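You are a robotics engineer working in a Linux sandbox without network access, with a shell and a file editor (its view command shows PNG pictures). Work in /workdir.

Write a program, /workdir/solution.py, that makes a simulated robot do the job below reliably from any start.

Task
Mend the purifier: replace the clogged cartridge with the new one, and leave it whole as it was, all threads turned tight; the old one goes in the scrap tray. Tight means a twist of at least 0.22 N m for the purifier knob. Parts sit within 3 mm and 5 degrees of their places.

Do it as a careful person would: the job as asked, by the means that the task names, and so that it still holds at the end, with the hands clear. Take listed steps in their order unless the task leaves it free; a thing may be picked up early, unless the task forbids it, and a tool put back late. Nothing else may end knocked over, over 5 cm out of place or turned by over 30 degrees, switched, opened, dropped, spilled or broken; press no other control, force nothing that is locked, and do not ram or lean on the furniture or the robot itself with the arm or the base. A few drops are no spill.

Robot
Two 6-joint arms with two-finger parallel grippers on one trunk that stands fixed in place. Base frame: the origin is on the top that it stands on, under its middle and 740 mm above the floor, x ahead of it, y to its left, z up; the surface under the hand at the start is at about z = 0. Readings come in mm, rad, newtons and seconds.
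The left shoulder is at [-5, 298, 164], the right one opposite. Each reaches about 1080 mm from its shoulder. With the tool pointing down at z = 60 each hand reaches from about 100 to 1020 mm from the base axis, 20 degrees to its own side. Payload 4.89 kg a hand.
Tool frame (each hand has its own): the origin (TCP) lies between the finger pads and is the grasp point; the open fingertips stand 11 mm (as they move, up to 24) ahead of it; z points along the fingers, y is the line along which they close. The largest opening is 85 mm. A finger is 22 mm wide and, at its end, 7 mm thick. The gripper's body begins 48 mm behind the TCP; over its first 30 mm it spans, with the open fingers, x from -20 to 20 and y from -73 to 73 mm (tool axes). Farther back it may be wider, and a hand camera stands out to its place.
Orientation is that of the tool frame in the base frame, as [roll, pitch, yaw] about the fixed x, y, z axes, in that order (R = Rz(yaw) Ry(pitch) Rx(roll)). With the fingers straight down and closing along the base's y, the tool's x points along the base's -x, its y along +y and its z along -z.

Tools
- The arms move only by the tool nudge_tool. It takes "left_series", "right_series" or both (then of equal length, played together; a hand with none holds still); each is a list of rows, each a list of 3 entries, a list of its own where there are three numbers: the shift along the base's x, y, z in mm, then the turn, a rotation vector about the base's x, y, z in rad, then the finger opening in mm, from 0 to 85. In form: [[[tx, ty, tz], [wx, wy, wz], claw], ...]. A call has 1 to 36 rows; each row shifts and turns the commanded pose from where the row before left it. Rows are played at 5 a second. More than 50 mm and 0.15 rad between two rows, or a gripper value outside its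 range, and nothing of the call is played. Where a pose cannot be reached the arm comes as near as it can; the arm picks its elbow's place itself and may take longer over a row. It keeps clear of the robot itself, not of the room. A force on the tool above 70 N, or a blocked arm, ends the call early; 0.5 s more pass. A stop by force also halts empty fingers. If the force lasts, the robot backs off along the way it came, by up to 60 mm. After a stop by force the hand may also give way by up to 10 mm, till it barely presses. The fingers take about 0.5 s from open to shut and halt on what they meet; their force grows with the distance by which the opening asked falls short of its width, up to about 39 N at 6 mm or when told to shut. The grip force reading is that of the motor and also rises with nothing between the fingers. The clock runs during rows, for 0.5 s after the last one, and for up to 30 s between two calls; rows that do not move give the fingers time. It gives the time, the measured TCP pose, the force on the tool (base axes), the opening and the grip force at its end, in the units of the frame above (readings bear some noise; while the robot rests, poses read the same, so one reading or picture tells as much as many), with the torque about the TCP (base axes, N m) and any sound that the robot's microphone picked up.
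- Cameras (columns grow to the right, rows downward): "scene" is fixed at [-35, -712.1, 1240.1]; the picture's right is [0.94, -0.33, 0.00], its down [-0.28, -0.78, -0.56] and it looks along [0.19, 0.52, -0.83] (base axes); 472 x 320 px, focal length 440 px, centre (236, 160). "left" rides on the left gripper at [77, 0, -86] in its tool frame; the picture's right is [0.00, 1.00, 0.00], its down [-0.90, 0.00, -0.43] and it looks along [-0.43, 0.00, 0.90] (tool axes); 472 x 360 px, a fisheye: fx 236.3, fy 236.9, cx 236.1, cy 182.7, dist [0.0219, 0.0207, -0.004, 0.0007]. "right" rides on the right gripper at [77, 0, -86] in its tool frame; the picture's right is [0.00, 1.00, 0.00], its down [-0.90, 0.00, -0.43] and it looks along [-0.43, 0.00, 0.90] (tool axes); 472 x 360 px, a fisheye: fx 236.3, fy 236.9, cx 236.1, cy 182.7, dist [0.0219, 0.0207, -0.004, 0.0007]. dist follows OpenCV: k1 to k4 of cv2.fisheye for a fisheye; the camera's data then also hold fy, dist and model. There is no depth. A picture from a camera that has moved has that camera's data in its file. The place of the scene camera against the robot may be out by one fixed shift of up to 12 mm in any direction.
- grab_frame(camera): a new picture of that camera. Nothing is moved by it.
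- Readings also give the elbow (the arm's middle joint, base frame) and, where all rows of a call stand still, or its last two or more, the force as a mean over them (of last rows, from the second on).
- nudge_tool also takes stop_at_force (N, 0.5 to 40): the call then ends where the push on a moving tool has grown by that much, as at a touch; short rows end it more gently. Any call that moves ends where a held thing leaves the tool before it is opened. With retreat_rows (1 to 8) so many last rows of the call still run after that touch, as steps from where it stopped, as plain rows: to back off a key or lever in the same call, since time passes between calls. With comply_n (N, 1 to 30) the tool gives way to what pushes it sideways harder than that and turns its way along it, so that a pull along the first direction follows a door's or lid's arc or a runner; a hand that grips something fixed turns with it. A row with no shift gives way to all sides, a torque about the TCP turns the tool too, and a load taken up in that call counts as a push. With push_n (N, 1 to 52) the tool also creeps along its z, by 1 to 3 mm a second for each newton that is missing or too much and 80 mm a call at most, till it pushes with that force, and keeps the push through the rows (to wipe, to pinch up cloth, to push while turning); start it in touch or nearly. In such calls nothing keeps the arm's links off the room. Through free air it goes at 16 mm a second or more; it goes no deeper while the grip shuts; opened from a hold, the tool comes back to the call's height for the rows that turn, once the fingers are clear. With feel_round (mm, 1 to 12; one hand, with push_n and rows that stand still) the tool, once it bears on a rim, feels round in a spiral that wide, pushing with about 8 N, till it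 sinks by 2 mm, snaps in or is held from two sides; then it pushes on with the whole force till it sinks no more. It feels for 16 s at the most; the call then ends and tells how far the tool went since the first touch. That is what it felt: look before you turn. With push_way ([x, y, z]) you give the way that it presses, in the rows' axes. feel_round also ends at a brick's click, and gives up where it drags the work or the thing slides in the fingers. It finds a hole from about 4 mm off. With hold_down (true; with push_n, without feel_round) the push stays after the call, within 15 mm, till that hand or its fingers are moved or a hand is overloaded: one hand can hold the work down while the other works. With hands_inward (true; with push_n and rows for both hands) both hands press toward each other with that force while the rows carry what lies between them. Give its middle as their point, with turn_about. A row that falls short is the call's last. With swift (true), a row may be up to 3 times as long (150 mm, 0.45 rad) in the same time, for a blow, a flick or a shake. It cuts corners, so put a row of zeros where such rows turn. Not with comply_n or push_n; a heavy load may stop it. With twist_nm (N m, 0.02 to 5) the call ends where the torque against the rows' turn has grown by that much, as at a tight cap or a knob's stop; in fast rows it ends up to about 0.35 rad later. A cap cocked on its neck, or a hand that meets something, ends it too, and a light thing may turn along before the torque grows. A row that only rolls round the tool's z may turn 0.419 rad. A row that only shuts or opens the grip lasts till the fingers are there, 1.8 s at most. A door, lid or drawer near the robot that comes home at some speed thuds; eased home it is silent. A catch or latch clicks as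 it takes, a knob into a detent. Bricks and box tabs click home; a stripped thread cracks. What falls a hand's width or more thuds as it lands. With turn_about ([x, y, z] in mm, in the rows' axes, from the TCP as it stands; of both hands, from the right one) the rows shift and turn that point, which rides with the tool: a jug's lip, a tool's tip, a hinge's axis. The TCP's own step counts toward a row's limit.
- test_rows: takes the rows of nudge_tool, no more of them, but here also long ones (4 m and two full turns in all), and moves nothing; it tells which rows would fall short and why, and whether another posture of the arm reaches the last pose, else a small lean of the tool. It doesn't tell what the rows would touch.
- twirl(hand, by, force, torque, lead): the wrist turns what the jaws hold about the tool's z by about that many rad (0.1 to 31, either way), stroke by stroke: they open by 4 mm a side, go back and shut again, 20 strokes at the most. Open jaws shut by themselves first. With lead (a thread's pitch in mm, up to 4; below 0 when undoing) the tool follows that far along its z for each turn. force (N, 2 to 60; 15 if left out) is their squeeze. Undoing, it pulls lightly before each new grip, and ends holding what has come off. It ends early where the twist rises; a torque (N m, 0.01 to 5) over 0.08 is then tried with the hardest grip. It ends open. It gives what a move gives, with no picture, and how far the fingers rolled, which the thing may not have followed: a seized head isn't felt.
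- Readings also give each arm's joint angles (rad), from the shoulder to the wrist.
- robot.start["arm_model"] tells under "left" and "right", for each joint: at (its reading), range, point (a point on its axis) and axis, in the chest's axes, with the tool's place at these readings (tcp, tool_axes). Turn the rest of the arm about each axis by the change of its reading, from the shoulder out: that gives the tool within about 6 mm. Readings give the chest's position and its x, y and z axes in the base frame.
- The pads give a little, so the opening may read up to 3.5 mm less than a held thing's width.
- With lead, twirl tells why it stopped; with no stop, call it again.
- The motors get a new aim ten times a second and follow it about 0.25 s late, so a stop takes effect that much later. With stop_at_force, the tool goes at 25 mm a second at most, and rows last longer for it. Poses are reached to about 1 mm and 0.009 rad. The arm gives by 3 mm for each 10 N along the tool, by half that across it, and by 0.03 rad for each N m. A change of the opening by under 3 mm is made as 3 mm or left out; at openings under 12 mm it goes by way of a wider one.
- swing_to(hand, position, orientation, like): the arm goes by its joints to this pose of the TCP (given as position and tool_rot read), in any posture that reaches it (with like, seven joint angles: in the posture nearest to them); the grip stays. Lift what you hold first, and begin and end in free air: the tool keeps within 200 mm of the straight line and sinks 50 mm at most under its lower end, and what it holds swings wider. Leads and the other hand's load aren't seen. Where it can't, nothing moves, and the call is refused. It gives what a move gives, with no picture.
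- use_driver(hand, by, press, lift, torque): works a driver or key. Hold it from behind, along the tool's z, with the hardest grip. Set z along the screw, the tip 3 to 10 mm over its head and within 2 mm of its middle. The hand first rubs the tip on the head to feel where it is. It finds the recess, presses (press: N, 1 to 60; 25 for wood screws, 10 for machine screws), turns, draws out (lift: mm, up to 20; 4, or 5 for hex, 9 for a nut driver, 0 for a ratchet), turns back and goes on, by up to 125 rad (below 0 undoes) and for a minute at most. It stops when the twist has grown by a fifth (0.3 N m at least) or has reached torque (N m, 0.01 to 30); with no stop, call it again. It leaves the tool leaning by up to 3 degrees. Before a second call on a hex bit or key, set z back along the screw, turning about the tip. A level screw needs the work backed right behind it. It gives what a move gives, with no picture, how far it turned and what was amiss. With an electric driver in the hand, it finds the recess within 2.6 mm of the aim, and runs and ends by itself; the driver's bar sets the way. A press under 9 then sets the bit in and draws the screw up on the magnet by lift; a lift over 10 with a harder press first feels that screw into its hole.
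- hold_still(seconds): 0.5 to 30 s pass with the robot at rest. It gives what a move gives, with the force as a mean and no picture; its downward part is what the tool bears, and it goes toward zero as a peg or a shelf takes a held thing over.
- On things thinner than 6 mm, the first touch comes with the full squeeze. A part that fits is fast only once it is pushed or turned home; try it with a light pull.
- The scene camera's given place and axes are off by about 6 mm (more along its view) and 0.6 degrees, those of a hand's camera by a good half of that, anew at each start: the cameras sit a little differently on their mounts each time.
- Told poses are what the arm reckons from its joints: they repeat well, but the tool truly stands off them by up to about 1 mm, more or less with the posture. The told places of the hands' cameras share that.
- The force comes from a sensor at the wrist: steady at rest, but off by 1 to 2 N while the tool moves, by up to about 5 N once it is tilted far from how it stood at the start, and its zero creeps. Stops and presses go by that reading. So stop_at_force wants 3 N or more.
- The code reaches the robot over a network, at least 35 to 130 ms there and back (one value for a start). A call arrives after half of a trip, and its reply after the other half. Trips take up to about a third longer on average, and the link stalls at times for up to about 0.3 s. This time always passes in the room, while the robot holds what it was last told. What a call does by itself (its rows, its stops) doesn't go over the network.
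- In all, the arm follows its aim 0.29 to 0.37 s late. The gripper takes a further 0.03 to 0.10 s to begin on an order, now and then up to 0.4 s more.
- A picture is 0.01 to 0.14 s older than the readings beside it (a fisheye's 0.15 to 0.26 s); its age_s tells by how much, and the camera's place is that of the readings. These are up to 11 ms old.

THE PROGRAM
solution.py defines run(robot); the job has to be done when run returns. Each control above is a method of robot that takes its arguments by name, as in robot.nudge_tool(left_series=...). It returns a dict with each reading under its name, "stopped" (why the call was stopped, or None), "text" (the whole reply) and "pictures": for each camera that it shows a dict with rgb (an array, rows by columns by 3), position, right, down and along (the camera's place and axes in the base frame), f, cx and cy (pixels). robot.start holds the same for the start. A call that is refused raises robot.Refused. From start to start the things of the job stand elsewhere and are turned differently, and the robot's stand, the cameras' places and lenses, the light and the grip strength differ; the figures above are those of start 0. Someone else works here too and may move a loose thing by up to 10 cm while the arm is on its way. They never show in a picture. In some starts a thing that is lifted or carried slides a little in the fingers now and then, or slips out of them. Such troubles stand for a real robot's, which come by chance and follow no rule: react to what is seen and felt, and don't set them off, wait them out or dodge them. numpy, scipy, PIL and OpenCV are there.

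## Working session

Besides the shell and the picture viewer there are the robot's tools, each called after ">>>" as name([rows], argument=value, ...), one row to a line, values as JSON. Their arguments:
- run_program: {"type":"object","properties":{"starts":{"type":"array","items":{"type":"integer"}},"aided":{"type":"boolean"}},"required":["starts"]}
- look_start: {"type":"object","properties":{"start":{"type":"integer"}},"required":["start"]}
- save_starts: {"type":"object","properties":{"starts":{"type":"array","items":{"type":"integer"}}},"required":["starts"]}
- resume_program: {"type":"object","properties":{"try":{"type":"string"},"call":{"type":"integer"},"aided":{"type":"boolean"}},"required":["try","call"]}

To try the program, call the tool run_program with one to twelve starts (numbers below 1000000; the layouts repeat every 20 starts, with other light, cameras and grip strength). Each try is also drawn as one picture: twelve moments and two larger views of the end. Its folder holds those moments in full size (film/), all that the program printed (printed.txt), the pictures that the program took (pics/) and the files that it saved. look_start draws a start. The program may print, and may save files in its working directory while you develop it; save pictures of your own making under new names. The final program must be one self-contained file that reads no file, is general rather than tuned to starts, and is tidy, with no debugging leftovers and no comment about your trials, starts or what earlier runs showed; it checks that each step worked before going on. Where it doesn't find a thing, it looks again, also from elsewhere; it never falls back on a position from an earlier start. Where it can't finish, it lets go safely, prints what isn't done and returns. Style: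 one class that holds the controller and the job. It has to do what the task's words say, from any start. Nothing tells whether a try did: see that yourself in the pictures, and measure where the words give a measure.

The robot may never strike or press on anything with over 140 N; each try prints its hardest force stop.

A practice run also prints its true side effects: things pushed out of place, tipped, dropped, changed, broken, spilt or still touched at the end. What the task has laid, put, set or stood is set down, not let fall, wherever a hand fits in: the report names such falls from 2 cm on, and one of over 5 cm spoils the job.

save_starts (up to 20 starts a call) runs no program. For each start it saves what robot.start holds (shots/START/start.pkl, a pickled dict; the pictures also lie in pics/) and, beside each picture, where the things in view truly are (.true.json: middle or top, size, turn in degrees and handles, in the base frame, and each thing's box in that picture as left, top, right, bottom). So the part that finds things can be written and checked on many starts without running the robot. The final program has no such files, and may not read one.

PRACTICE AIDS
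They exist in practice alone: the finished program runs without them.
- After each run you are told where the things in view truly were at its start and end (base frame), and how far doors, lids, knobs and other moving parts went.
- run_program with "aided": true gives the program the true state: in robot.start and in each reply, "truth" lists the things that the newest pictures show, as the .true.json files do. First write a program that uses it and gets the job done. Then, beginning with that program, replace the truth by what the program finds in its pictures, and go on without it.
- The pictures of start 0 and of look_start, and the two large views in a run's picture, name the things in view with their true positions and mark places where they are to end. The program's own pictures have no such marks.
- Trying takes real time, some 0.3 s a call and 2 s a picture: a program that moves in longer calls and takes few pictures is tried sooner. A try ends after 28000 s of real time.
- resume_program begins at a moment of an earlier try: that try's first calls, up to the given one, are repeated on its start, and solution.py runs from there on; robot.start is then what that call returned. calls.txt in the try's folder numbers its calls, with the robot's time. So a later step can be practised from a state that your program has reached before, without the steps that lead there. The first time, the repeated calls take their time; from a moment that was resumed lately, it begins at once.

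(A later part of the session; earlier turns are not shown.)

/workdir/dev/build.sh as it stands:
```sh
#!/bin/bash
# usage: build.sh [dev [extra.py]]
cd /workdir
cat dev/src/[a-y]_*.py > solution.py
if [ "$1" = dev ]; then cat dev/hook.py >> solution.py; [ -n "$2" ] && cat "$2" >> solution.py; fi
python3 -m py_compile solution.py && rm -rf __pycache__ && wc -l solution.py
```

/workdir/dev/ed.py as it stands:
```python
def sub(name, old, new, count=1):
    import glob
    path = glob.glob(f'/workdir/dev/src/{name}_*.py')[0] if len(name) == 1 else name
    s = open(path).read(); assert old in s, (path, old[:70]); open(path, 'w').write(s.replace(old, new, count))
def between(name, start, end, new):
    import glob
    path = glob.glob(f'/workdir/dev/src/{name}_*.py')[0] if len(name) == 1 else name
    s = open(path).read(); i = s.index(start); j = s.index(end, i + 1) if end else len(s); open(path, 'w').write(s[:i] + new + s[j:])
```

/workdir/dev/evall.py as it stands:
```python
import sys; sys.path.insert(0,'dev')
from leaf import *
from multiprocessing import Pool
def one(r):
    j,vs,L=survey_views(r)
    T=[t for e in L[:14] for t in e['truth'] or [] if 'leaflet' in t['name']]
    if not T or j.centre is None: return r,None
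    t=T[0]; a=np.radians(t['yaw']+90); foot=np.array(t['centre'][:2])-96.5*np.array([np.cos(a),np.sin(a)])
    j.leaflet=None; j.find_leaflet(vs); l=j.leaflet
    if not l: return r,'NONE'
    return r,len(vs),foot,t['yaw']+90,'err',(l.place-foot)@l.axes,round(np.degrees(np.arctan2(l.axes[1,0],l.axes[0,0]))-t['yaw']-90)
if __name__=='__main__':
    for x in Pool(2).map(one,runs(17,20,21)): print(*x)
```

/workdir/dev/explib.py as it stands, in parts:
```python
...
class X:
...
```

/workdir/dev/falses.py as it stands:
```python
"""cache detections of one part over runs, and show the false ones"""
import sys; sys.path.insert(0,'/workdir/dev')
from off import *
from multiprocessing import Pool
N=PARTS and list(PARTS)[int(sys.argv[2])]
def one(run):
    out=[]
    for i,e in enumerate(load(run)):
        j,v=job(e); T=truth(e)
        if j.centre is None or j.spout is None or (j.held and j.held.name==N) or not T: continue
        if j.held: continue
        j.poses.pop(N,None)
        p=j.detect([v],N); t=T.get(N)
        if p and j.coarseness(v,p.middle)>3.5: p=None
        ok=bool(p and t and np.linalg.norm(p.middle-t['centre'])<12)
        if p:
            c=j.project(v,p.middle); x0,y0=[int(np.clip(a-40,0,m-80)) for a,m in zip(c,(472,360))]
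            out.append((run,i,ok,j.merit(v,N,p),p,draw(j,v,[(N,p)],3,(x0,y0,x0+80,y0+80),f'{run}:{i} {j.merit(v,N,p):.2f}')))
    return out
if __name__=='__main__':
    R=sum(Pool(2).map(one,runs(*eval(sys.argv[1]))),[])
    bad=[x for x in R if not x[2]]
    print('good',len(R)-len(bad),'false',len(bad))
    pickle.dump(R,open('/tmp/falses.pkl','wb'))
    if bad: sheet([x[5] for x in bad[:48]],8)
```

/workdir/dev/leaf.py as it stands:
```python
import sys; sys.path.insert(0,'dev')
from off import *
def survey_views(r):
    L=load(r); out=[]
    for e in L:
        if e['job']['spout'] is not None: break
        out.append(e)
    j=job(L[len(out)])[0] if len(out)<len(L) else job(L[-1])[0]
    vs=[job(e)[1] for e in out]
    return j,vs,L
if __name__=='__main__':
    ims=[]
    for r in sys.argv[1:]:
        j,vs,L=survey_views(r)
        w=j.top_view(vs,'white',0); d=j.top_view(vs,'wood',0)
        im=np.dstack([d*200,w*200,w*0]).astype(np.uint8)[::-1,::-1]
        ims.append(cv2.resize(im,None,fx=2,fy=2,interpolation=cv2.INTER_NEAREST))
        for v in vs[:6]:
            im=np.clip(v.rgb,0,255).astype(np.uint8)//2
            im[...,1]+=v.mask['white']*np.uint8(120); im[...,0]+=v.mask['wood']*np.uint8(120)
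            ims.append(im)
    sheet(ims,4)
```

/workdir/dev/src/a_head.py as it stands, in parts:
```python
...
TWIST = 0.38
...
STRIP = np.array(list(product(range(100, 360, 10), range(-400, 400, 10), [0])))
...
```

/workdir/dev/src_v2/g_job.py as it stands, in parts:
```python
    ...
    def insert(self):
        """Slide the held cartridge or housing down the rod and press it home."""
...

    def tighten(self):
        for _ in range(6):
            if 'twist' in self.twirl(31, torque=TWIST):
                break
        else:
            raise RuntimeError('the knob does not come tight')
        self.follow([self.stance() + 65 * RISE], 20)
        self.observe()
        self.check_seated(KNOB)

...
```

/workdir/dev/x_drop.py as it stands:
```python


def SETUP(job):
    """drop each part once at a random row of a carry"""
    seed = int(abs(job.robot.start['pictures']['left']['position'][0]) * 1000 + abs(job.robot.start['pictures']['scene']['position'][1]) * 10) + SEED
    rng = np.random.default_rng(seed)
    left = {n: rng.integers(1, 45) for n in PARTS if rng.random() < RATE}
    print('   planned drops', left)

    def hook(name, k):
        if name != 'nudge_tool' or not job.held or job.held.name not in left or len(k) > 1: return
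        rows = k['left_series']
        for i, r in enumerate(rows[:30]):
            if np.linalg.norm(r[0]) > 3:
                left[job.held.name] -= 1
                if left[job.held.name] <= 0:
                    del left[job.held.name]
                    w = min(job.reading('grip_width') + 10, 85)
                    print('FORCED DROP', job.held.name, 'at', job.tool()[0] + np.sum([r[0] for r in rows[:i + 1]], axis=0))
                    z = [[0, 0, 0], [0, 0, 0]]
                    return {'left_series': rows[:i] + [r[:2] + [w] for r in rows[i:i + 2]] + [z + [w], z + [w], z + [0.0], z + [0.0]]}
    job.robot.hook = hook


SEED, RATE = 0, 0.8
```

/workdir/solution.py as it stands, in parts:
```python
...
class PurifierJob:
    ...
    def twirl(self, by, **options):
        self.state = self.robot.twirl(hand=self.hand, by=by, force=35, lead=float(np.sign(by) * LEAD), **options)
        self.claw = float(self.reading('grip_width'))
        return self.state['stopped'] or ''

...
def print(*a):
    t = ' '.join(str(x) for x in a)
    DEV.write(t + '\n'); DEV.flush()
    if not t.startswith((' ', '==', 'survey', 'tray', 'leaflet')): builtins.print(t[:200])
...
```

>>> run_program(starts=[24,37,41], aided=true)

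```text
start 24: the program ran to its end; ended at 702 s after 262 calls; force stops 0; side effects: none; picture: runs/022_start24/film.png
truly, at the start (base frame, mm): new cartridge middle [198.0, -412.0, 48.0], turned 36.0 degrees; purifier housing middle [235.0, -130.0, 78.0], turned -90.0 degrees; purifier knob middle [235.0, -130.0, 142.0], turned -90.0 degrees; scrap tray top [312.0, 156.0, 4.0], turned 93.0 degrees; purifier leaflet middle [555.0, 18.0, 133.0], turned -90.0 degrees; scrap tray middle [312.0, 156.0, 15.0], turned -87.0 degrees
truly, at the end (base frame, mm): purifier housing middle [235.0, -130.0, 78.0], turned -91.0 degrees; purifier knob middle [235.0, -130.0, 142.0], turned 31.0 degrees; clogged cartridge middle [313.0, 158.0, 52.0], turned -91.0 degrees; scrap tray top [312.0, 156.0, 4.0], turned 93.0 degrees; scrap tray middle [312.0, 156.0, 15.0], turned -87.0 degrees; purifier leaflet middle [555.0, 18.0, 133.0], turned -90.0 degrees
The purifier is mended.
TWIST start -0.08 -1.0265926535897931 31.0
TWIST 0.27 -1.041 31.0
TWIST 0.35 -1.065 31.0
TWIST 0.22 -1.081 31.0
TWIST 0.23 -1.102 31.0
TWIST 0.23 -1.126 31.0
TWIST 0.15 -1.142 31.0
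TWIST 0.24 -1.161 31.0
TWIST 0.23 -1.18 31.0
TWIST 0.13 -1.201 31.0
TWIST 0.18 -1.226 31.0
TWIST 0.03 -1.245 31.0
TWIST 0.01 -1.268 31.0
TWIST -0.03 -1.287 31.0
TWIST 0.1 -1.31 31.0
cpu 10.1 time 702.3 calls 262

start 37: the program ran to its end; ended at 713 s after 250 calls; force stops 0; side effects: none; picture: runs/022_start37/film.png
truly, at the start (base frame, mm): new cartridge middle [237.0, -257.0, 48.0], turned 96.0 degrees; purifier housing middle [235.0, -80.0, 78.0], turned -90.0 degrees; purifier knob middle [235.0, -80.0, 142.0], turned -90.0 degrees; scrap tray top [123.0, 264.0, 4.0], turned 108.0 degrees; purifier leaflet middle [500.0, -5.0, 133.0], turned -101.0 degrees
truly, at the end (base frame, mm): purifier housing middle [235.0, -79.0, 78.0], turned -90.0 degrees; purifier knob middle [235.0, -80.0, 142.0], turned -49.0 degrees; clogged cartridge middle [124.0, 264.0, 52.0], turned -14.0 degrees; scrap tray top [123.0, 264.0, 4.0], turned 108.0 degrees; purifier leaflet middle [500.0, -5.0, 133.0], turned -101.0 degrees; scrap tray middle [123.0, 264.0, 15.0], turned -72.0 degrees
The purifier is mended.
TWIST start 0.02 -0.9775465047229839 -49.0
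TWIST 0.09 -0.992 -49.0
TWIST 0.22 -1.014 -49.0
TWIST 0.16 -1.036 -49.0
TWIST 0.16 -1.055 -49.0
TWIST 0.13 -1.075 -49.0
TWIST 0.11 -1.1 -49.0
TWIST -0.01 -1.116 -49.0
TWIST -0.19 -1.14 -49.0
TWIST 0.07 -1.161 -49.0
TWIST 0.04 -1.177 -49.0
TWIST 0.0 -1.201 -48.0
TWIST 0.25 -1.213 -48.0
TWIST 0.16 -1.228 -49.0
TWIST 0.53 -1.248 -49.0
cpu 10.3 time 713.2 calls 250

start 41: the program ran to its end; ended at 662 s after 243 calls; force stops 0; side effects: none; picture: runs/022_start41/film.png
truly, at the start (base frame, mm): new cartridge middle [223.0, -220.0, 48.0], turned -175.0 degrees; purifier housing middle [185.0, -130.0, 78.0], turned -90.0 degrees; purifier knob middle [185.0, -130.0, 142.0], turned -90.0 degrees; scrap tray top [161.0, 109.0, 4.0], turned 53.0 degrees; purifier leaflet middle [478.0, 140.0, 133.0], turned -108.0 degrees
truly, at the end (base frame, mm): purifier housing middle [185.0, -130.0, 78.0], turned -90.0 degrees; purifier knob middle [185.0, -130.0, 142.0], turned 26.0 degrees; clogged cartridge middle [160.0, 108.0, 52.0], turned 61.0 degrees; scrap tray top [161.0, 109.0, 4.0], turned 53.0 degrees; scrap tray middle [161.0, 109.0, 15.0], turned -127.0 degrees; purifier leaflet middle [478.0, 140.0, 133.0], turned -108.0 degrees
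The purifier is mended.
TWIST start 0.18 -1.1025846903482912 27.0
TWIST 0.08 -1.112 27.0
TWIST 0.19 -1.135 26.0
TWIST 0.53 -1.156 26.0
TWIST 0.01 -1.18 26.0
TWIST 0.38 -1.194 26.0
TWIST 0.28 -1.215 26.0
TWIST 0.16 -1.236 26.0
TWIST 0.04 -1.255 26.0
TWIST 0.33 -1.276 26.0
TWIST 0.1 -1.299 26.0
TWIST -0.03 -1.32 26.0
TWIST 0.04 -1.344 26.0
TWIST 0.05 -1.365 26.0
TWIST 0.11 -1.382 26.0
cpu 10.1 time 662.1 calls 243
```

```bash
cd /workdir; grep -n "twirl\|look" runs/022_start24/dev.txt | sed -n '/t[56][0-9][0-9]/p' | tail -12 | cut -c1-200; cp dev/explib.py solution.py; cat >> solution.py <<'E'

def run(robot):
    x=X(robot); h='left'
    def yaw(tag,rep):
        t=[t for t in robot.grab_frame(camera='left')['truth'] if t['name']=='purifier knob']
        print(tag,'knob',t and (t[0]['yaw'],t[0]['centre'][2]),'rolled',rep.get('fingers rolled'),'hand',rep['left_tool_rot'][2],'T',rep['left_ft_torque'][2],rep['stopped'])
    yaw('start',robot.start)
    rep=robot.twirl(hand=h,by=-1.5,force=35,lead=-1.25); yaw('undo',rep)
    for tq in (0.1,0.15,0.22,0.3,0.38,0.38,0.5,0.7):
        rep=robot.twirl(hand=h,by=4,force=35,lead=1.25,torque=tq); yaw(tq,rep)
    print(rep['text'])
E
```

```text
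94:   #198 t550 twirl {'by': 31, 'force': 35, 'lead': 1.25, 'torque': 0.38} [ 235.5 -130.5  160.5] F [-1.3, -0.9, 0.4] T -0.01 w 50.4 16.581 | 
95:   #199 t616 twirl {'by': 31, 'force': 35, 'lead': 1.25, 'torque': 0.38} [ 235.3 -129.7  157.6] F [-0.3, -0.6, -0.3] T -0.01 w 50.4 15.708 | 
96:   #200 t640 twirl {'by': 31, 'force': 35, 'lead': 1.25, 'torque': 0.38} [ 235.4 -129.3  158.9] F [-0.8, -0.7, 1.0] T -0.01 w 50.4 1.414 | the twist at the wrist rose to the torque asked for
97:   #203 look 42 t643 at [ 235.3 -129.3  223.2   -2.2   -0. ] w 50.4
101:   #206 look 43 t650 at [ 235.3 -129.1  340.8    0.6   -0. ] w 50.4
106:   #211 look 44 t657 at [ 235.4 -129.5  219.3   -1.     0. ] w 63.6
```

>>> resume_program(try="022_start24", call=200, aided=true)

```text
start 24: the program ran to its end; ended at 748 s after 19 calls; force stops 0; side effects: none; picture: runs/023_start24/film.png
truly, at the start (base frame, mm): new cartridge middle [198.0, -412.0, 48.0], turned 36.0 degrees; purifier housing middle [235.0, -130.0, 78.0], turned -90.0 degrees; purifier knob middle [235.0, -130.0, 142.0], turned -90.0 degrees; scrap tray top [312.0, 156.0, 4.0], turned 93.0 degrees; purifier leaflet middle [555.0, 18.0, 133.0], turned -90.0 degrees; scrap tray middle [312.0, 156.0, 15.0], turned -87.0 degrees
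truly, at the end (base frame, mm): purifier housing middle [235.0, -130.0, 78.0], turned -91.0 degrees; purifier knob middle [235.0, -130.0, 142.0], turned 24.0 degrees; clogged cartridge middle [313.0, 158.0, 52.0], turned -91.0 degrees; scrap tray top [312.0, 156.0, 4.0], turned 93.0 degrees; scrap tray middle [312.0, 156.0, 15.0], turned -87.0 degrees; purifier leaflet middle [555.0, 18.0, 133.0], turned -90.0 degrees
start knob (31.0, 142.0) rolled 1.414 hand 0.955 T -0.01 the twist at the wrist rose to the torque asked for
undo knob (117.0, 142.0) rolled -1.501 hand 2.452 T -0.01 None
0.1 knob (44.0, 142.0) rolled 1.065 hand 1.183 T -0.01 the twist at the wrist rose to the torque asked for
0.15 knob (44.0, 142.0) rolled 0.0 hand 1.183 T -0.02 the twist at the wrist rose to the torque asked for
0.22 knob (42.0, 142.0) rolled 0.0 hand 1.159 T -0.01 the twist at the wrist rose to the torque asked for
0.3 knob (37.0, 142.0) rolled 0.087 hand 1.047 T -0.01 the twist at the wrist rose to the torque asked for
0.38 knob (35.0, 142.0) rolled 0.0 hand 1.012 T -0.01 the twist at the wrist rose to the torque asked for
0.38 knob (33.0, 142.0) rolled 0.0 hand 0.995 T 0.0 the twist at the wrist rose to the torque asked for
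0.5 knob (28.0, 142.0) rolled 0.0 hand 0.906 T -0.01 the twist at the wrist rose to the torque asked for
0.7 knob (24.0, 142.0) rolled 0.0 hand 0.805 T 0.0 the twist at the wrist rose to the torque asked for
time: 748.1
left_position: [234.6, -130.3, 159.5]
left_tool_rot: [-3.14, 0.006, 0.805]
left_contact_force: [-1.0, -0.1, 0.4]
left_mean force: [-0.92, -0.15, 0.51]
left_ft_torque: [0.02, -0.13, 0.0]
left_grip_width: 50.8
left_gripper_force: 0.1
left_joint angles: [1.026, 0.262, 0.0, 1.766, 2.026, 1.566, -1.311]
left_elbow: [111.0, 323.1, 575.0]
right_position: [102.8, -183.1, 698.7]
right_tool_rot: [-3.141, 0.0, -2.344]
right_contact_force: [0.3, 0.2, 1.4]
right_mean force: [0.23, 0.38, 1.27]
right_ft_torque: [0.01, 0.06, 0.0]
right_grip_width: 85.3
right_gripper_force: 0.1
right_joint angles: [0.801, -0.15, 0.0, 0.579, 0.429, 1.571, 0.003]
right_elbow: [10.9, -461.1, 583.9]
chest position: [-0.0, 0.1, 164.1]
chest axes: [[1.0, 0.0, 0.0], [0.0, 1.0, 0.0], [0.0, 0.0, 1.0]]
head pan, tilt: [-0.152, 1.131]
fingers rolled: 0.0
strokes: 2
stopped: the twist at the wrist rose to the torque asked for
```

```bash
cd /workdir; python3 - <<'E'
import sys; sys.path.insert(0,'dev')
from ed import *
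sub('g','''    def tighten(self):
        for _ in range(6):
            if 'twist' in self.twirl(31, torque=TWIST):
                break
''','''    def tighten(self):
        """Turn the knob until it takes the full twist once more without going any further."""
        for _ in range(8):
            if 'twist' in self.twirl(31, torque=TWIST) and abs(self.state['fingers rolled']) < 0.3:
                break
''')
E
for r in 017 020 021 022; do for d in runs/${r}_*; do echo -n "$(basename $d):$(grep -c 'slipped' $d/dev.txt)/$(grep -c 'FORCED' $d/dev.txt) "; done; echo; done
sed -i 's/SEED, RATE = .*/SEED, RATE = 1, 0.6/' dev/x_drop.py; dev/build.sh dev dev/x_drop.py
```

```text
017_start10:1/0 017_start11:0/0 017_start12:0/0 017_start13:3/0 017_start14:0/0 017_start15:0/0 017_start16:0/0 017_start17:1/0 017_start18:0/0 017_start19:0/0 017_start3:0/0 017_start7:0/0 
020_start20:3/3 020_start21:3/3 020_start22:2/2 020_start23:1/0 020_start24:1/1 020_start25:1/1 020_start26:1/1 020_start27:1/1 020_start28:1/1 020_start29:3/1 020_start30:3/3 020_start31:2/1 
021_start22:1/1 021_start24:0/0 021_start28:3/3 021_start29:2/2 021_start30:3/4 021_start32:0/1 021_start33:3/2 021_start34:3/2 021_start35:2/2 021_start36:3/3 021_start37:2/3 021_start38:2/3 
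022_start24:0/0 022_start37:0/0 022_start41:0/0 
1410 solution.py
```

>>> run_program(starts=[40,42,43,45,46,47,48,49,51,53,57,59], aided=true)

```text
start 40: the program ran to its end; ended at 823 s after 331 calls; force stops 0; side effects: none; picture: runs/024_start40/film.png
truly, at the start (base frame, mm): new cartridge middle [203.0, -279.0, 48.0], turned 102.0 degrees; purifier housing middle [235.0, -130.0, 78.0], turned -90.0 degrees; purifier knob middle [235.0, -130.0, 142.0], turned -90.0 degrees; scrap tray top [175.0, 227.0, 4.0], turned 120.0 degrees; purifier leaflet middle [556.0, 43.0, 133.0], turned -83.0 degrees
truly, at the end (base frame, mm): purifier housing middle [235.0, -131.0, 78.0], turned -91.0 degrees; purifier knob middle [235.0, -130.0, 142.0], turned 30.0 degrees; clogged cartridge middle [175.0, 228.0, 52.0], turned 147.0 degrees; scrap tray top [175.0, 227.0, 4.0], turned 120.0 degrees; purifier leaflet middle [556.0, 43.0, 133.0], turned -83.0 degrees
Setback: the clogged cartridge slipped from the fingers.
Setback: the new cartridge slipped from the fingers.
FORCED DROP new cartridge at [ 163.8 -257.6  115.8]
Setback: the new cartridge slipped from the fingers.
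The purifier is mended.
cpu 12.9 time 823.4 calls 331

start 42: the program ran to its end; ended at 813 s after 297 calls; force stops 0; side effects: none; picture: runs/024_start42/film.png
truly, at the start (base frame, mm): new cartridge middle [337.0, -324.0, 48.0], turned -69.0 degrees; purifier housing middle [235.0, -80.0, 78.0], turned -90.0 degrees; purifier knob middle [235.0, -80.0, 142.0], turned -90.0 degrees; scrap tray top [299.0, 278.0, 4.0], turned 90.0 degrees; purifier leaflet middle [514.0, 156.0, 133.0], turned -89.0 degrees; scrap tray middle [299.0, 278.0, 15.0], turned -90.0 degrees
truly, at the end (base frame, mm): purifier housing middle [236.0, -80.0, 78.0], turned -22.0 degrees; purifier knob middle [235.0, -80.0, 142.0], turned -60.0 degrees; clogged cartridge middle [302.0, 278.0, 52.0], turned -90.0 degrees; scrap tray top [298.0, 279.0, 4.0], turned 90.0 degrees; purifier leaflet middle [514.0, 156.0, 133.0], turned -89.0 degrees
FORCED DROP knob at [218.  -96.7 193.7]
Setback: the knob slipped from the fingers.
FORCED DROP housing at [290.4  -4.  183.6]
Setback: the housing slipped from the fingers.
Setback: the housing slipped from the fingers.
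The purifier is mended.
cpu 14.4 time 813.2 calls 297

start 43: the program ran to its end; ended at 869 s after 486 calls; force stops 0; side effects: none; picture: runs/024_start43/film.png
truly, at the start (base frame, mm): new cartridge middle [294.0, -176.0, 48.0], turned 86.0 degrees; purifier housing middle [235.0, -80.0, 78.0], turned -90.0 degrees; purifier knob middle [235.0, -80.0, 142.0], turned -90.0 degrees; scrap tray top [215.0, 195.0, 4.0], turned 122.0 degrees; purifier leaflet middle [536.0, -34.0, 133.0], turned -71.0 degrees
truly, at the end (base frame, mm): purifier housing middle [236.0, -80.0, 78.0], turned -90.0 degrees; purifier knob middle [309.0, 36.0, 10.0], turned -140.0 degrees; clogged cartridge middle [216.0, 195.0, 52.0], turned -177.0 degrees; scrap tray top [215.0, 195.0, 4.0], turned 122.0 degrees; scrap tray middle [215.0, 195.0, 15.0], turned -58.0 degrees; purifier leaflet middle [536.0, -34.0, 133.0], turned -71.0 degrees
Setback: the knob slipped from the fingers.
Setback: the clogged cartridge slipped from the fingers.
Setback: the fingers met something on the way to the knob.
Stopped: twelve tries came to nothing. Not done: screw the knob tight, look the work over.
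cpu 22.6 time 868.8 calls 486

start 45: the program ran to its end; ended at 810 s after 290 calls; force stops 0; side effects: none; picture: runs/024_start45/film.png
truly, at the start (base frame, mm): new cartridge middle [166.0, -200.0, 48.0], turned -126.0 degrees; purifier housing middle [285.0, -80.0, 78.0], turned -90.0 degrees; purifier knob middle [285.0, -80.0, 142.0], turned -90.0 degrees; scrap tray top [283.0, 277.0, 4.0], turned 71.0 degrees; purifier leaflet middle [658.0, 3.0, 133.0], turned -88.0 degrees
truly, at the end (base frame, mm): purifier housing middle [284.0, -80.0, 78.0], turned -119.0 degrees; purifier knob middle [285.0, -80.0, 142.0], turned 34.0 degrees; clogged cartridge middle [283.0, 275.0, 52.0], turned -90.0 degrees; scrap tray top [283.0, 277.0, 4.0], turned 71.0 degrees
FORCED DROP housing at [285.  -81.5 128.2]
Setback: the arm did not get where it was sent (it fell short).
Setback: something is in the way of the housing.
FORCED DROP new cartridge at [ 218.7 -148.1  158.3]
Setback: the new cartridge slipped from the fingers.
FORCED DROP knob at [197.  -21.6  62.2]
Setback: the knob slipped from the fingers.
The purifier is mended.
cpu 12.0 time 809.5 calls 290

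start 46: the program ran to its end; ended at 798 s after 284 calls; force stops 0; side effects: none; picture: runs/024_start46/film.png
truly, at the start (base frame, mm): new cartridge middle [205.0, -169.0, 48.0], turned -97.0 degrees; purifier housing middle [285.0, -30.0, 78.0], turned -90.0 degrees; purifier knob middle [285.0, -30.0, 142.0], turned -90.0 degrees; scrap tray top [219.0, 173.0, 4.0], turned 78.0 degrees; purifier leaflet middle [547.0, 19.0, 133.0], turned -100.0 degrees
truly, at the end (base frame, mm): purifier housing middle [284.0, -29.0, 78.0], turned -90.0 degrees; purifier knob middle [285.0, -30.0, 142.0], turned -93.0 degrees; clogged cartridge middle [220.0, 171.0, 52.0], turned -165.0 degrees; scrap tray top [219.0, 173.0, 4.0], turned 78.0 degrees; purifier leaflet middle [546.0, 19.0, 133.0], turned -99.0 degrees; scrap tray middle [219.0, 173.0, 15.0], turned -102.0 degrees
FORCED DROP knob at [327.9  36.5 149.3]
Setback: the knob slipped from the fingers.
FORCED DROP new cartridge at [ 204.8 -168.2   96. ]
Setback: the arm did not get where it was sent (it fell short).
The purifier is mended.
cpu 13.2 time 797.9 calls 284

start 47: the program ran to its end; ended at 629 s after 267 calls; force stops 0; side effects: none; picture: runs/024_start47/film.png
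truly, at the start (base frame, mm): new cartridge middle [265.0, -168.0, 48.0], turned -91.0 degrees; purifier housing middle [185.0, -80.0, 78.0], turned -90.0 degrees; purifier knob middle [185.0, -80.0, 142.0], turned -90.0 degrees; scrap tray top [201.0, 283.0, 4.0], turned 81.0 degrees; purifier leaflet middle [543.0, 2.0, 133.0], turned -86.0 degrees
truly, at the end (base frame, mm): new cartridge middle [187.0, -78.0, 73.0], turned 175.0 degrees; purifier housing middle [158.0, -107.0, 142.0], turned -116.0 degrees; purifier knob middle [264.0, 40.0, 10.0], turned -84.0 degrees; clogged cartridge middle [200.0, 283.0, 52.0], turned 84.0 degrees; scrap tray top [201.0, 283.0, 4.0], turned 81.0 degrees; scrap tray middle [201.0, 283.0, 15.0], turned -99.0 degrees; purifier leaflet middle [543.0, 2.0, 133.0], turned -86.0 degrees
FORCED DROP clogged cartridge at [182.6 -77.3 251.4]
Setback: the clogged cartridge slipped from the fingers.
FORCED DROP housing at [184.7 -80.6 261.4]
Setback: the housing slipped from the fingers.
Stopped: the housing is nowhere to be seen. Not done: put the housing back, screw the knob tight, look the work over.
cpu 17.6 time 628.8 calls 267

start 48: the program ran to its end; ended at 766 s after 269 calls; force stops 0; side effects: none; picture: runs/024_start48/film.png
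truly, at the start (base frame, mm): new cartridge middle [186.0, -401.0, 48.0], turned 67.0 degrees; purifier housing middle [285.0, -130.0, 78.0], turned -90.0 degrees; purifier knob middle [285.0, -130.0, 142.0], turned -90.0 degrees; scrap tray top [252.0, 232.0, 4.0], turned 86.0 degrees; purifier leaflet middle [629.0, 45.0, 133.0], turned -103.0 degrees
truly, at the end (base frame, mm): purifier housing middle [285.0, -130.0, 78.0], turned -88.0 degrees; purifier knob middle [285.0, -130.0, 142.0], turned 18.0 degrees; clogged cartridge middle [256.0, 233.0, 25.0], turned -10.0 degrees; scrap tray top [252.0, 232.0, 4.0], turned 85.0 degrees
FORCED DROP clogged cartridge at [257.1 175.4 143.7]
Setback: the clogged cartridge slipped from the fingers.
FORCED DROP housing at [ 286.  -129.7  244.5]
Setback: the housing slipped from the fingers.
The purifier is mended.
cpu 11.0 time 765.6 calls 269

start 49: the program ran to its end; ended at 437 s after 173 calls; force stops 0; side effects: none; picture: runs/024_start49/film.png
truly, at the start (base frame, mm): new cartridge middle [137.0, -231.0, 48.0], turned -102.0 degrees; purifier housing middle [285.0, -30.0, 78.0], turned -90.0 degrees; purifier knob middle [285.0, -30.0, 142.0], turned -90.0 degrees; scrap tray top [263.0, 345.0, 4.0], turned 86.0 degrees; purifier leaflet middle [546.0, 215.0, 133.0], turned -83.0 degrees
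truly, at the end (base frame, mm): new cartridge middle [137.0, -231.0, 48.0], turned -102.0 degrees; purifier housing middle [369.0, 92.0, 54.0], turned -91.0 degrees; purifier knob middle [227.0, 104.0, 10.0], turned -86.0 degrees; clogged cartridge middle [263.0, 339.0, 52.0], turned 178.0 degrees; scrap tray top [263.0, 345.0, 4.0], turned 86.0 degrees; scrap tray middle [263.0, 345.0, 15.0], turned -94.0 degrees; purifier leaflet middle [546.0, 215.0, 133.0], turned -83.0 degrees
FORCED DROP housing at [283.8 -29.7 222.2]
Setback: the housing slipped from the fingers.
FORCED DROP clogged cartridge at [280.3 -26.  272.2]
Setback: the clogged cartridge slipped from the fingers.
Setback: the arm did not get where it was sent (it fell short).
Setback: the arm did not get where it was sent (it fell short).
Setback: the arm did not get where it was sent (it fell short).
Setback: the arm did not get where it was sent (it fell short).
Setback: the arm did not get where it was sent (it fell short).
Setback: the arm did not get where it was sent (it fell short).
Setback: the arm did not get where it was sent (it fell short).
Setback: the arm did not get where it was sent (it fell short).
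Setback: the arm did not get where it was sent (it fell short).
Setback: the arm did not get where it was sent (it fell short).
Setback: the arm did not get where it was sent (it fell short).
Stopped: twelve tries came to nothing. Not done: put the clogged cartridge in the tray, fit the new cartridge, put the housing back, screw the knob tight, look the work over.
cpu 8.1 time 437.2 calls 173

start 51: the program ran to its end; ended at 409 s after 122 calls; force stops 0; side effects: wf knob on the floor; picture: runs/024_start51/film.png
truly, at the start (base frame, mm): new cartridge middle [230.0, -283.0, 48.0], turned -125.0 degrees; purifier housing middle [285.0, -130.0, 78.0], turned -90.0 degrees; purifier knob middle [285.0, -130.0, 142.0], turned -90.0 degrees; scrap tray top [237.0, 196.0, 4.0], turned 122.0 degrees; purifier leaflet middle [577.0, 72.0, 133.0], turned -87.0 degrees
truly, at the end (base frame, mm): new cartridge middle [230.0, -283.0, 48.0], turned -125.0 degrees; purifier housing middle [285.0, -130.0, 78.0], turned -90.0 degrees; scrap tray top [237.0, 196.0, 4.0], turned 122.0 degrees; purifier leaflet middle [577.0, 72.0, 133.0], turned -87.0 degrees; scrap tray middle [237.0, 196.0, 15.0], turned -58.0 degrees
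FORCED DROP knob at [ 220.2 -140.5  185.1]
Setback: the knob slipped from the fingers.
Stopped: the knob is nowhere to be seen. Not done: take the knob off, take the housing off, put the clogged cartridge in the tray, fit the new cartridge, put the housing back, screw the knob tight, lo
cpu 18.5 time 409.1 calls 122

start 53: the program ran to its end; ended at 675 s after 219 calls; force stops 1, the hardest at 70 N; side effects: none; picture: runs/024_start53/film.png
truly, at the start (base frame, mm): new cartridge middle [219.0, -254.0, 48.0], turned 116.0 degrees; purifier housing middle [285.0, -130.0, 78.0], turned -90.0 degrees; purifier knob middle [285.0, -130.0, 142.0], turned -90.0 degrees; scrap tray top [201.0, 235.0, 4.0], turned 61.0 degrees; purifier leaflet middle [577.0, 60.0, 133.0], turned -99.0 degrees
truly, at the end (base frame, mm): purifier housing middle [286.0, -130.0, 78.0], turned -89.0 degrees; purifier knob middle [285.0, -130.0, 142.0], turned 79.0 degrees; clogged cartridge middle [201.0, 232.0, 52.0], turned 179.0 degrees; scrap tray top [201.0, 235.0, 4.0], turned 61.0 degrees; purifier leaflet middle [577.0, 60.0, 133.0], turned -99.0 degrees
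FORCED DROP knob at [220.8 -65.7 143.1]
Setback: the knob slipped from the fingers.
The purifier is mended.
cpu 10.0 time 674.9 calls 219

start 57: the program ran to its end; ended at 690 s after 201 calls; force stops 0; side effects: none; picture: runs/024_start57/film.png
truly, at the start (base frame, mm): new cartridge middle [237.0, -257.0, 48.0], turned 96.0 degrees; purifier housing middle [235.0, -80.0, 78.0], turned -90.0 degrees; purifier knob middle [235.0, -80.0, 142.0], turned -90.0 degrees; scrap tray top [123.0, 264.0, 4.0], turned 108.0 degrees; purifier leaflet middle [500.0, -5.0, 133.0], turned -101.0 degrees
truly, at the end (base frame, mm): purifier housing middle [234.0, -81.0, 78.0], turned -90.0 degrees; purifier knob middle [235.0, -80.0, 142.0], turned 23.0 degrees; clogged cartridge middle [123.0, 268.0, 52.0], turned -30.0 degrees; scrap tray top [123.0, 264.0, 4.0], turned 108.0 degrees; purifier leaflet middle [500.0, -5.0, 133.0], turned -101.0 degrees
FORCED DROP new cartridge at [ 236.3 -237.6  123. ]
Setback: the new cartridge slipped from the fingers.
The purifier is mended.
cpu 9.5 time 689.5 calls 201

start 59: the program ran to its end; ended at 843 s after 341 calls; force stops 0; side effects: none; picture: runs/024_start59/film.png
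truly, at the start (base frame, mm): new cartridge middle [214.0, -357.0, 48.0], turned -82.0 degrees; purifier housing middle [235.0, -30.0, 78.0], turned -90.0 degrees; purifier knob middle [235.0, -30.0, 142.0], turned -90.0 degrees; scrap tray top [247.0, 175.0, 4.0], turned 62.0 degrees; purifier leaflet middle [544.0, 236.0, 133.0], turned -89.0 degrees
truly, at the end (base frame, mm): purifier housing middle [235.0, -31.0, 78.0], turned -86.0 degrees; purifier knob middle [235.0, -30.0, 142.0], turned 75.0 degrees; clogged cartridge middle [260.0, 195.0, 52.0], turned -90.0 degrees; scrap tray top [247.0, 175.0, 4.0], turned 62.0 degrees; scrap tray middle [247.0, 175.0, 15.0], turned -118.0 degrees
FORCED DROP knob at [192.3 -72.4 187.1]
Setback: the knob slipped from the fingers.
FORCED DROP housing at [235.  -29.9 151.4]
Setback: the housing slipped from the fingers.
Setback: the housing slipped from the fingers.
FORCED DROP new cartridge at [ 226.8 -165.1  123.4]
Setback: the new cartridge slipped from the fingers.
Setback: the knob slipped from the fingers.
The purifier is mended.
cpu 14.4 time 842.6 calls 341
```

```bash
cd /workdir; cut -c1-190 runs/024_start43/dev.txt | grep -v "stop_at_force" | sed -n '10,22p;/screw_on/,+42p'
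```

```text
     seen housing [234.  -80.7  78.5] ax [  0   0 100] agr 0.77/0.54 fill 0.86 | err [-1.  -0.7  0.5] tilt 0
   #43 t145 twirl {'by': -31, 'force': 35, 'lead': -1.25} [235.  -80.8 160.5] F [0.5, 0.1, 0.0] T 0.01 w 52.4 -15.202 | 
   #44 t208 twirl {'by': -31, 'force': 35, 'lead': -1.25} [234.9 -79.9 162.9] F [0.7, -0.7, -0.3] T 0.02 w 50.4 -12.566 | 
   #45 t270 twirl {'by': -31, 'force': 35, 'lead': -1.25} [234.9 -80.3 170. ] F [0.2, -0.6, -0.9] T -0.01 w 33.6 -12.566 | it has come off its thread and is still held
   #49 look 13 t273 at [234.7 -80.3 184.1   1.6   0. ] w 33.6
     HELD [ 0.1  0.  14.8] knob [234.7 -80.4 169.3] ax [  0   0 100] agr 0.90/0.58 fill 1.00 | err [-0.3 -0.4  0.3] tilt 1 true in hand [-0.3 -0.3 15.1]
     seen housing [234.  -80.7  78.6] ax [  0   0 100] agr 0.85/0.42 fill 1.00 | err [-1.  -0.7  0.6] tilt 0
   release knob [ 152. -200.   25.] [-0.98, -0.0] axis [-0.  0.  1.]
   #51 t278 nudge_tool {} [ 144.9 -170.4   63.2] F [0.4, 0.0, -0.8] T 0.01 w 0.0  | stopped in row 22 (left hand): the held thing left the tool
Setback: the knob slipped from the fingers.
   #56 look 14 t285 at [ 144.4 -170.4  340.2   -1.2    0. ] w 60.4
     NEWPOSE knob [154.1 -95.1  10. ] ax [  0   0 100] agr 0.96/1.00 fill 1.00
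== STEP set_aside housing t 285.1
== STEP screw_on t 475.4
   grip knob ([154.0, -96.0, 25.0], [0.07, 0.0], 48.9) tests 1 cpu 0.2
   #219 look 45 t481 at [153.3 -96.  140.2   0.1   0. ] w 49.2
     seen knob [154.4 -96.3  10. ] ax [   0    0 -100] agr 0.82/1.00 fill 1.00 hole 0.10
Setback: the fingers met something on the way to the knob.
   grip knob ([154.0, -96.0, 25.0], [0.07, 0.0], 48.9) tests 1 cpu 0.2
   #227 look 46 t494 at [154.6 -96.4 140.1   0.1  -0. ] w 49.2
     seen knob [154.3 -96.2  10. ] ax [   0    0 -100] agr 0.81/1.00 fill 1.00 hole 0.09
   #237 look 48 t507 at [153.5 -96.8  50.6   0.1  -0. ] w 35.6
     HELD [-1.5 -0.  20.1] knob [155.  -96.7  30.5] ax [  -6    0 -100] agr 0.76/0.62 fill 1.00 | err [ 0.   0.3 -4.5] tilt 180 true in hand [-1.5 -0.3 15.6]
   release knob [311.  42.  30.] [-0.98, -0.06] axis [-0.  0. -1.]
   #241 look 49 t512 at [310.7  42.6  67.5  -1.   -0.1] w 35.6
     HELD [-2.3 -0.  20.4] knob [312.6  39.8  47.3] ax [  -1    1 -100] agr 0.77/0.64 fill 1.00 | err [ 0.6 -1.2 -4.7] tilt 177 true in hand [-1.2  0.1 15.6]
   #246 look 50 t520 at [310.8  42.   96.9  -1.   -0.1] w 56.8
     seen knob [311.4  39.9  10. ] ax [   0    0 -100] agr 0.69/1.00 fill 1.00 hole 0.03
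   grip knob ([315.0, 46.0, 25.0], [1.11, 0.8], 63.2) tests 1 cpu 0.0
   #251 look 51 t528 at [314.5  45.8 139.9   1.1   0.8] w 63.6
     seen knob [311.6  38.9  10. ] ax [   0    0 -100] agr 1.00/1.00 fill 1.00 hole 0.03
   #261 look 53 t541 at [331.5  79.3  70.6   1.1   0.8] w 33.2
     HELD [-5.   0.  15.4] knob [328.1  72.4  56.3] ax [   1    3 -100] agr 1.00/0.61 fill 1.00 | err [-0.9 -1.6  1.3] tilt 180 true in hand [-7.2 -0.1 15.1]
   release knob [304.  37.  25.] [-2.81, 0.84] axis [-0. -0. -1.]
   #266 look 54 t552 at [304.1  37.3  63.   -2.8   0.8] w 33.2
     HELD [-7.8  0.  14.3] knob [309.1  39.   47.6] ax [  -3   -1 -100] agr 1.00/0.61 fill 1.00 | err [-0.9  0.   0.6] tilt 172 true in hand [-7.7  0.2 15.3]
   #271 look 55 t559 at [304.1  37.1  98.1  -2.8   0.8] w 56.4
     seen knob [308.3  39.   10. ] ax [   0    0 -100] agr 1.00/1.00 fill 1.00 hole 0.03
   grip knob ([311.0, 45.0, 25.0], [1.11, 0.8], 63.2) tests 1 cpu 0.0
   #277 look 56 t571 at [311.4  45.1 139.3   1.1   0.8] w 63.2
     seen knob [307.1  38.2  10. ] ax [   0    0 -100] agr 1.00/1.00 fill 1.00 hole 0.06
   #287 look 58 t585 at [325.5  77.5  71.    1.1   0.8] w 33.2
     HELD [-4.1  0.  14.5] knob [322.2  70.8  58. ] ax [   1    1 -100] agr 1.00/0.62 fill 1.00 | err [-0.8 -1.2  2. ] tilt 179 true in hand [-6.5 -0.3 14.8]
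   release knob [305.  38.  25.] [-2.81, 0.81] axis [-0. -0. -1.]
   #292 look 59 t596 at [305.3  37.4  63.   -2.8   0.8] w 33.2
     HELD [-5.3  0.  13.6] knob [311.1  39.4  49.7] ax [  -1    0 -100] agr 1.00/0.58 fill 1.00 | err [-0.9 -0.6  1.7] tilt 179 true in hand [-5.8 -0.3 15.6]
   #297 look 60 t603 at [304.3  37.2  95.3  -2.8   0.8] w 56.4
     seen knob [310.9  38.7  10. ] ax [   0    0 -100] agr 1.00/1.00 fill 1.00 | err [-0.1 -0.3  0. ] tilt 180 hole 0.01
   grip knob ([314.0, 45.0, 25.0], [1.11, 0.8], 63.2) tests 1 cpu 0.0
   #303 look 61 t615 at [313.9  45.4 140.1   1.1   0.8] w 63.6
     seen knob [310.2  38.3  10. ] ax [   0    0 -100] agr 1.00/1.00 fill 1.00 | err [-0.8 -0.7  0. ] tilt 180 hole 0.03
   #311 look 63 t626 at [328.8  78.1  70.5   1.1   0.8] w 33.6
     HELD [-4.4  0.  15. ] knob [325.4  71.2  56.9] ax [   2    3 -100] agr 1.00/0.62 fill 1.00 | err [-0.6 -0.8  1.9] tilt 179 true in hand [-6.4 -0.2 15.6]
   release knob [304.  37.  25.] [-2.81, 0.83] axis [-0. -0. -1.]
   #316 look 64 t637 at [304.4  37.7  62.7  -2.8   0.8] w 33.6
     HELD [-6.4  0.  14.7] knob [310.6  39.9  48.1] ax [  -2   -1 -100] agr 1.00/0.62 fill 1.00 | err [-0.4 -0.1  0.1] tilt 178 true in hand [-6.2  0.  15. ]
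```

```bash
cd /workdir; grep -B12 -A4 -m2 TEXT runs/024_start49/dev.txt | cut -c1-1100 | sed 's/right_position.*right_elbow//' ; echo; grep -B6 -A3 "70 N\|force on the tool" runs/024_start53/dev.txt | cut -c1-250
```

```text
   grip clogged cartridge ([282.0, -28.0, 108.0], [-0.84, -0.3], 69.2) tests 7 cpu 0.1
   #132 look 28 t382 at [281.7 -28.2 172.6  -0.8  -0.3] w 69.6
     seen clogged cartridge [283.4 -29.3  71.8] ax [  0   0 100] agr 0.89/0.50 fill 0.87 | err [-1.6  0.7 -0.2] tilt 0
   #133 t385 nudge_tool {'stop_at_force': 7} [281.9 -27.3 108.2] F [0.8, -1.6, 1.0] T 0.03 w 69.6  | 
   #140 look 30 t393 at [280.3 -26.2 238.   -0.8  -0.3] w 40.9
     HELD [13.1 -0.  54.9] clogged cartridge [283.  -29.1 181.7] ax [ -1   1 100] agr 0.62/0.60 fill 1.00 | err [-2.   0.9  0.7] tilt 1 true in hand [11.4  0.7 56.2]
   release clogged cartridge [265. 347. 108.] [-1.89, -0.29] axis [-0. -0.  1.]
   #144 look 31 t401 at [265.  345.8 142.3  -1.9  -0.3] w 40.3
     HELD [11.3 -0.  56.3] clogged cartridge [263.5 341.1  85.1] ax [  2   5 100] agr 0.55/0.60 fill 0.98 | err [0.5 1.1 0.1] tilt 2 true in hand [10.2  0.1 56.7]
     NEWPOSE knob [227.1 125.   10. ] ax [  0   0 100] agr 0.50/0.43 fill 1.00 | err [ 0.1 21.   0. ] tilt 0
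   #145 t404 nudge_tool {'stop_at_force': 4} [265.4 347.  109.9] F [0.3, -0.5, 1.2] T -0.01 w 40.3  | stopped in row 14 (left hand): touch
   #147 left hand out of reach, approached as far as the arm can: row 1 (row 1: the arm would meet the robot's body; short by 12.0 mm and 0.0 rad)
   TEXT time: 407.0 | left_position: [265.3, 346.9, 114.8] | left_tool_rot: [3.142, 0.29, 1.25] | left_contact_force: [0.7, -0.1, -0.1] | left_ft_torque: [0.0, 0.11, -0.04] | left_grip_width: 61.7 | left_gripper_force: 0.1 | left_joint angles: [-0.597, -0.757, 0.0, 2.594, 1.604, 1.396, -2.51] | left_elbow: [-178.0, 250.1, 472.9] | left hand out of reach, approached as far as the arm can: row 1 (row 1: the arm would meet the robot's body; short by 12.0 mm and 0.0 rad) | : [13.0, -457.9, 585.0] | left joints allow a turn about the tool's z of: [0.524, 0.0] | chest position: [0.1, 0.0, 163.9] | chest axes: [[1 goal [265.4 347.  179.8  -1.9  -0.3]
Setback: the arm did not get where it was sent (it fell short).
   #149 left hand out of reach, approached as far as the arm can: row 1 (row 1: the arm would meet the robot's body; short by 13.0 mm and 0.0 rad)
   TEXT time: 409.3 | left_position: [265.6, 346.8, 115.7] | left_tool_rot: [3.142, 0.29, 1.25] | left_contact_force: [0.3, -0.3, 0.2] | left_ft_torque: [0.04, 0.05, -0.03] | left_grip_width: 61.7 | left_gripper_force: 0.1 | left_joint angles: [-0.597, -0.759, 0.0, 2.592, 1.6, 1.396, -2.51] | left_elbow: [-178.2, 250.0, 472.1] | left hand out of reach, approached as far as the arm can: row 1 (row 1: the arm would meet the robot's body; short by 13.0 mm and 0.0 rad) | : [13.0, -457.9, 585.0] | left joints allow a turn about the tool's z of: [0.524, 0.0] | chest position: [0.1, 0.0, 163.9] | chest axes: [[1 goal [265.4 346.9 184.8  -1.9  -0.3]
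Setback: the arm did not get where it was sent (it fell short).
   #151 left hand out of reach, approached as far as the arm can: row 1 (row 1: the arm would meet the robot's body; short by 14.0 mm and 0.0 rad)
   TEXT time: 411.6 | left_position: [265.6, 346.8, 115.7] | left_tool_rot: [3.142, 0.29, 1.25] | left_contact_force: [0.7, -0.1, -0.3] | left_ft_torque: [-0.01, 0.11, -0.05] | left_grip_width: 61.7 | left_gripper_force: 0.1 | left_joint angles: [-0.597, -0.759, 0.0, 2.592, 1.6, 1.396, -2.51] | left_elbow: [-178.0, 250.0, 473.0] | left hand out of reach, approached as far as the arm can: row 1 (row 1: the arm would meet the robot's body; short by 14.0 mm and 0.0 rad) | : [13.0, -457.9, 585.0] | left joints allow a turn about the tool's z of: [0.524, 0.0] | chest position: [0.1, 0.0, 163.9] | chest axes: [ goal [265.5 346.8 185.7  -1.9  -0.3]
Setback: the arm did not get where it was sent (it fell short).

     HELD [ 0.5 -0.  14.2] knob [214.6 -62.7  34.6] ax [  0  -1 100] agr 0.93/0.58 fill 1.00 | err [ 0.6 -1.7 -0.4] tilt 0 true in hand [ 2.3  0.5 13.8]
   #198 look 43 t478 at [ 285.8 -130.7  177.3    1.2   -0. ] w 34.0
     HELD [ 1.9 -0.  14.8] knob [ 285.2 -132.4  162.4] ax [  0   0 100] agr 0.82/0.58 fill 1.00 | err [ 0.2  0.6 -0.6] tilt 0 true in hand [ 2.5 -0.  14.3]
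   #203 look 44 t481 at [ 286.  -129.6  177.8    1.2    0. ] w 34.0
     HELD [ 2.3 -0.  13.7] knob [ 285.2 -131.8  164.1] ax [  0   0 100] agr 0.89/0.57 fill 1.00 | err [0.2 0.2 0.1] tilt 0 true in hand [ 2.6  0.2 13.8]
   #204 t485 nudge_tool {'stop_at_force': 3} [ 286.4 -129.2  165. ] F [0.1, -0.1, 0.6] T 0.01 w 34.0  | stopped in row 16 (left hand): touch
   #205 t489 nudge_tool {'push_n': 5, 'feel_round': 4} [ 284.6 -130.9  163.1] F [3.4, -1.4, 0.2] T 0.0 w 33.7  | stopped in row 3 (left hand): the force on the tool passed its limit at 70 N (the readings are from after the stop)
   #206 t491 nudge_tool {'push_n': 5, 'comply_n': 2} [ 284.6 -130.9  163.1] F [-0.4, 0.7, 5.3] T 0.03 w 33.7  | 
   #207 t495 nudge_tool {'push_n': 5, 'twist_nm': 0.2} [ 286.2 -129.3  162.4] F [4.9, 5.6, 5.1] T 0.05 w 33.7  | 
   #208 t496 nudge_tool {'stop_at_force': 8} [ 286.2 -129.3  162.4] F [5.0, 2.6, 2.1] T -0.01 w 33.7  | stopped in row 4 (left hand): touch
```

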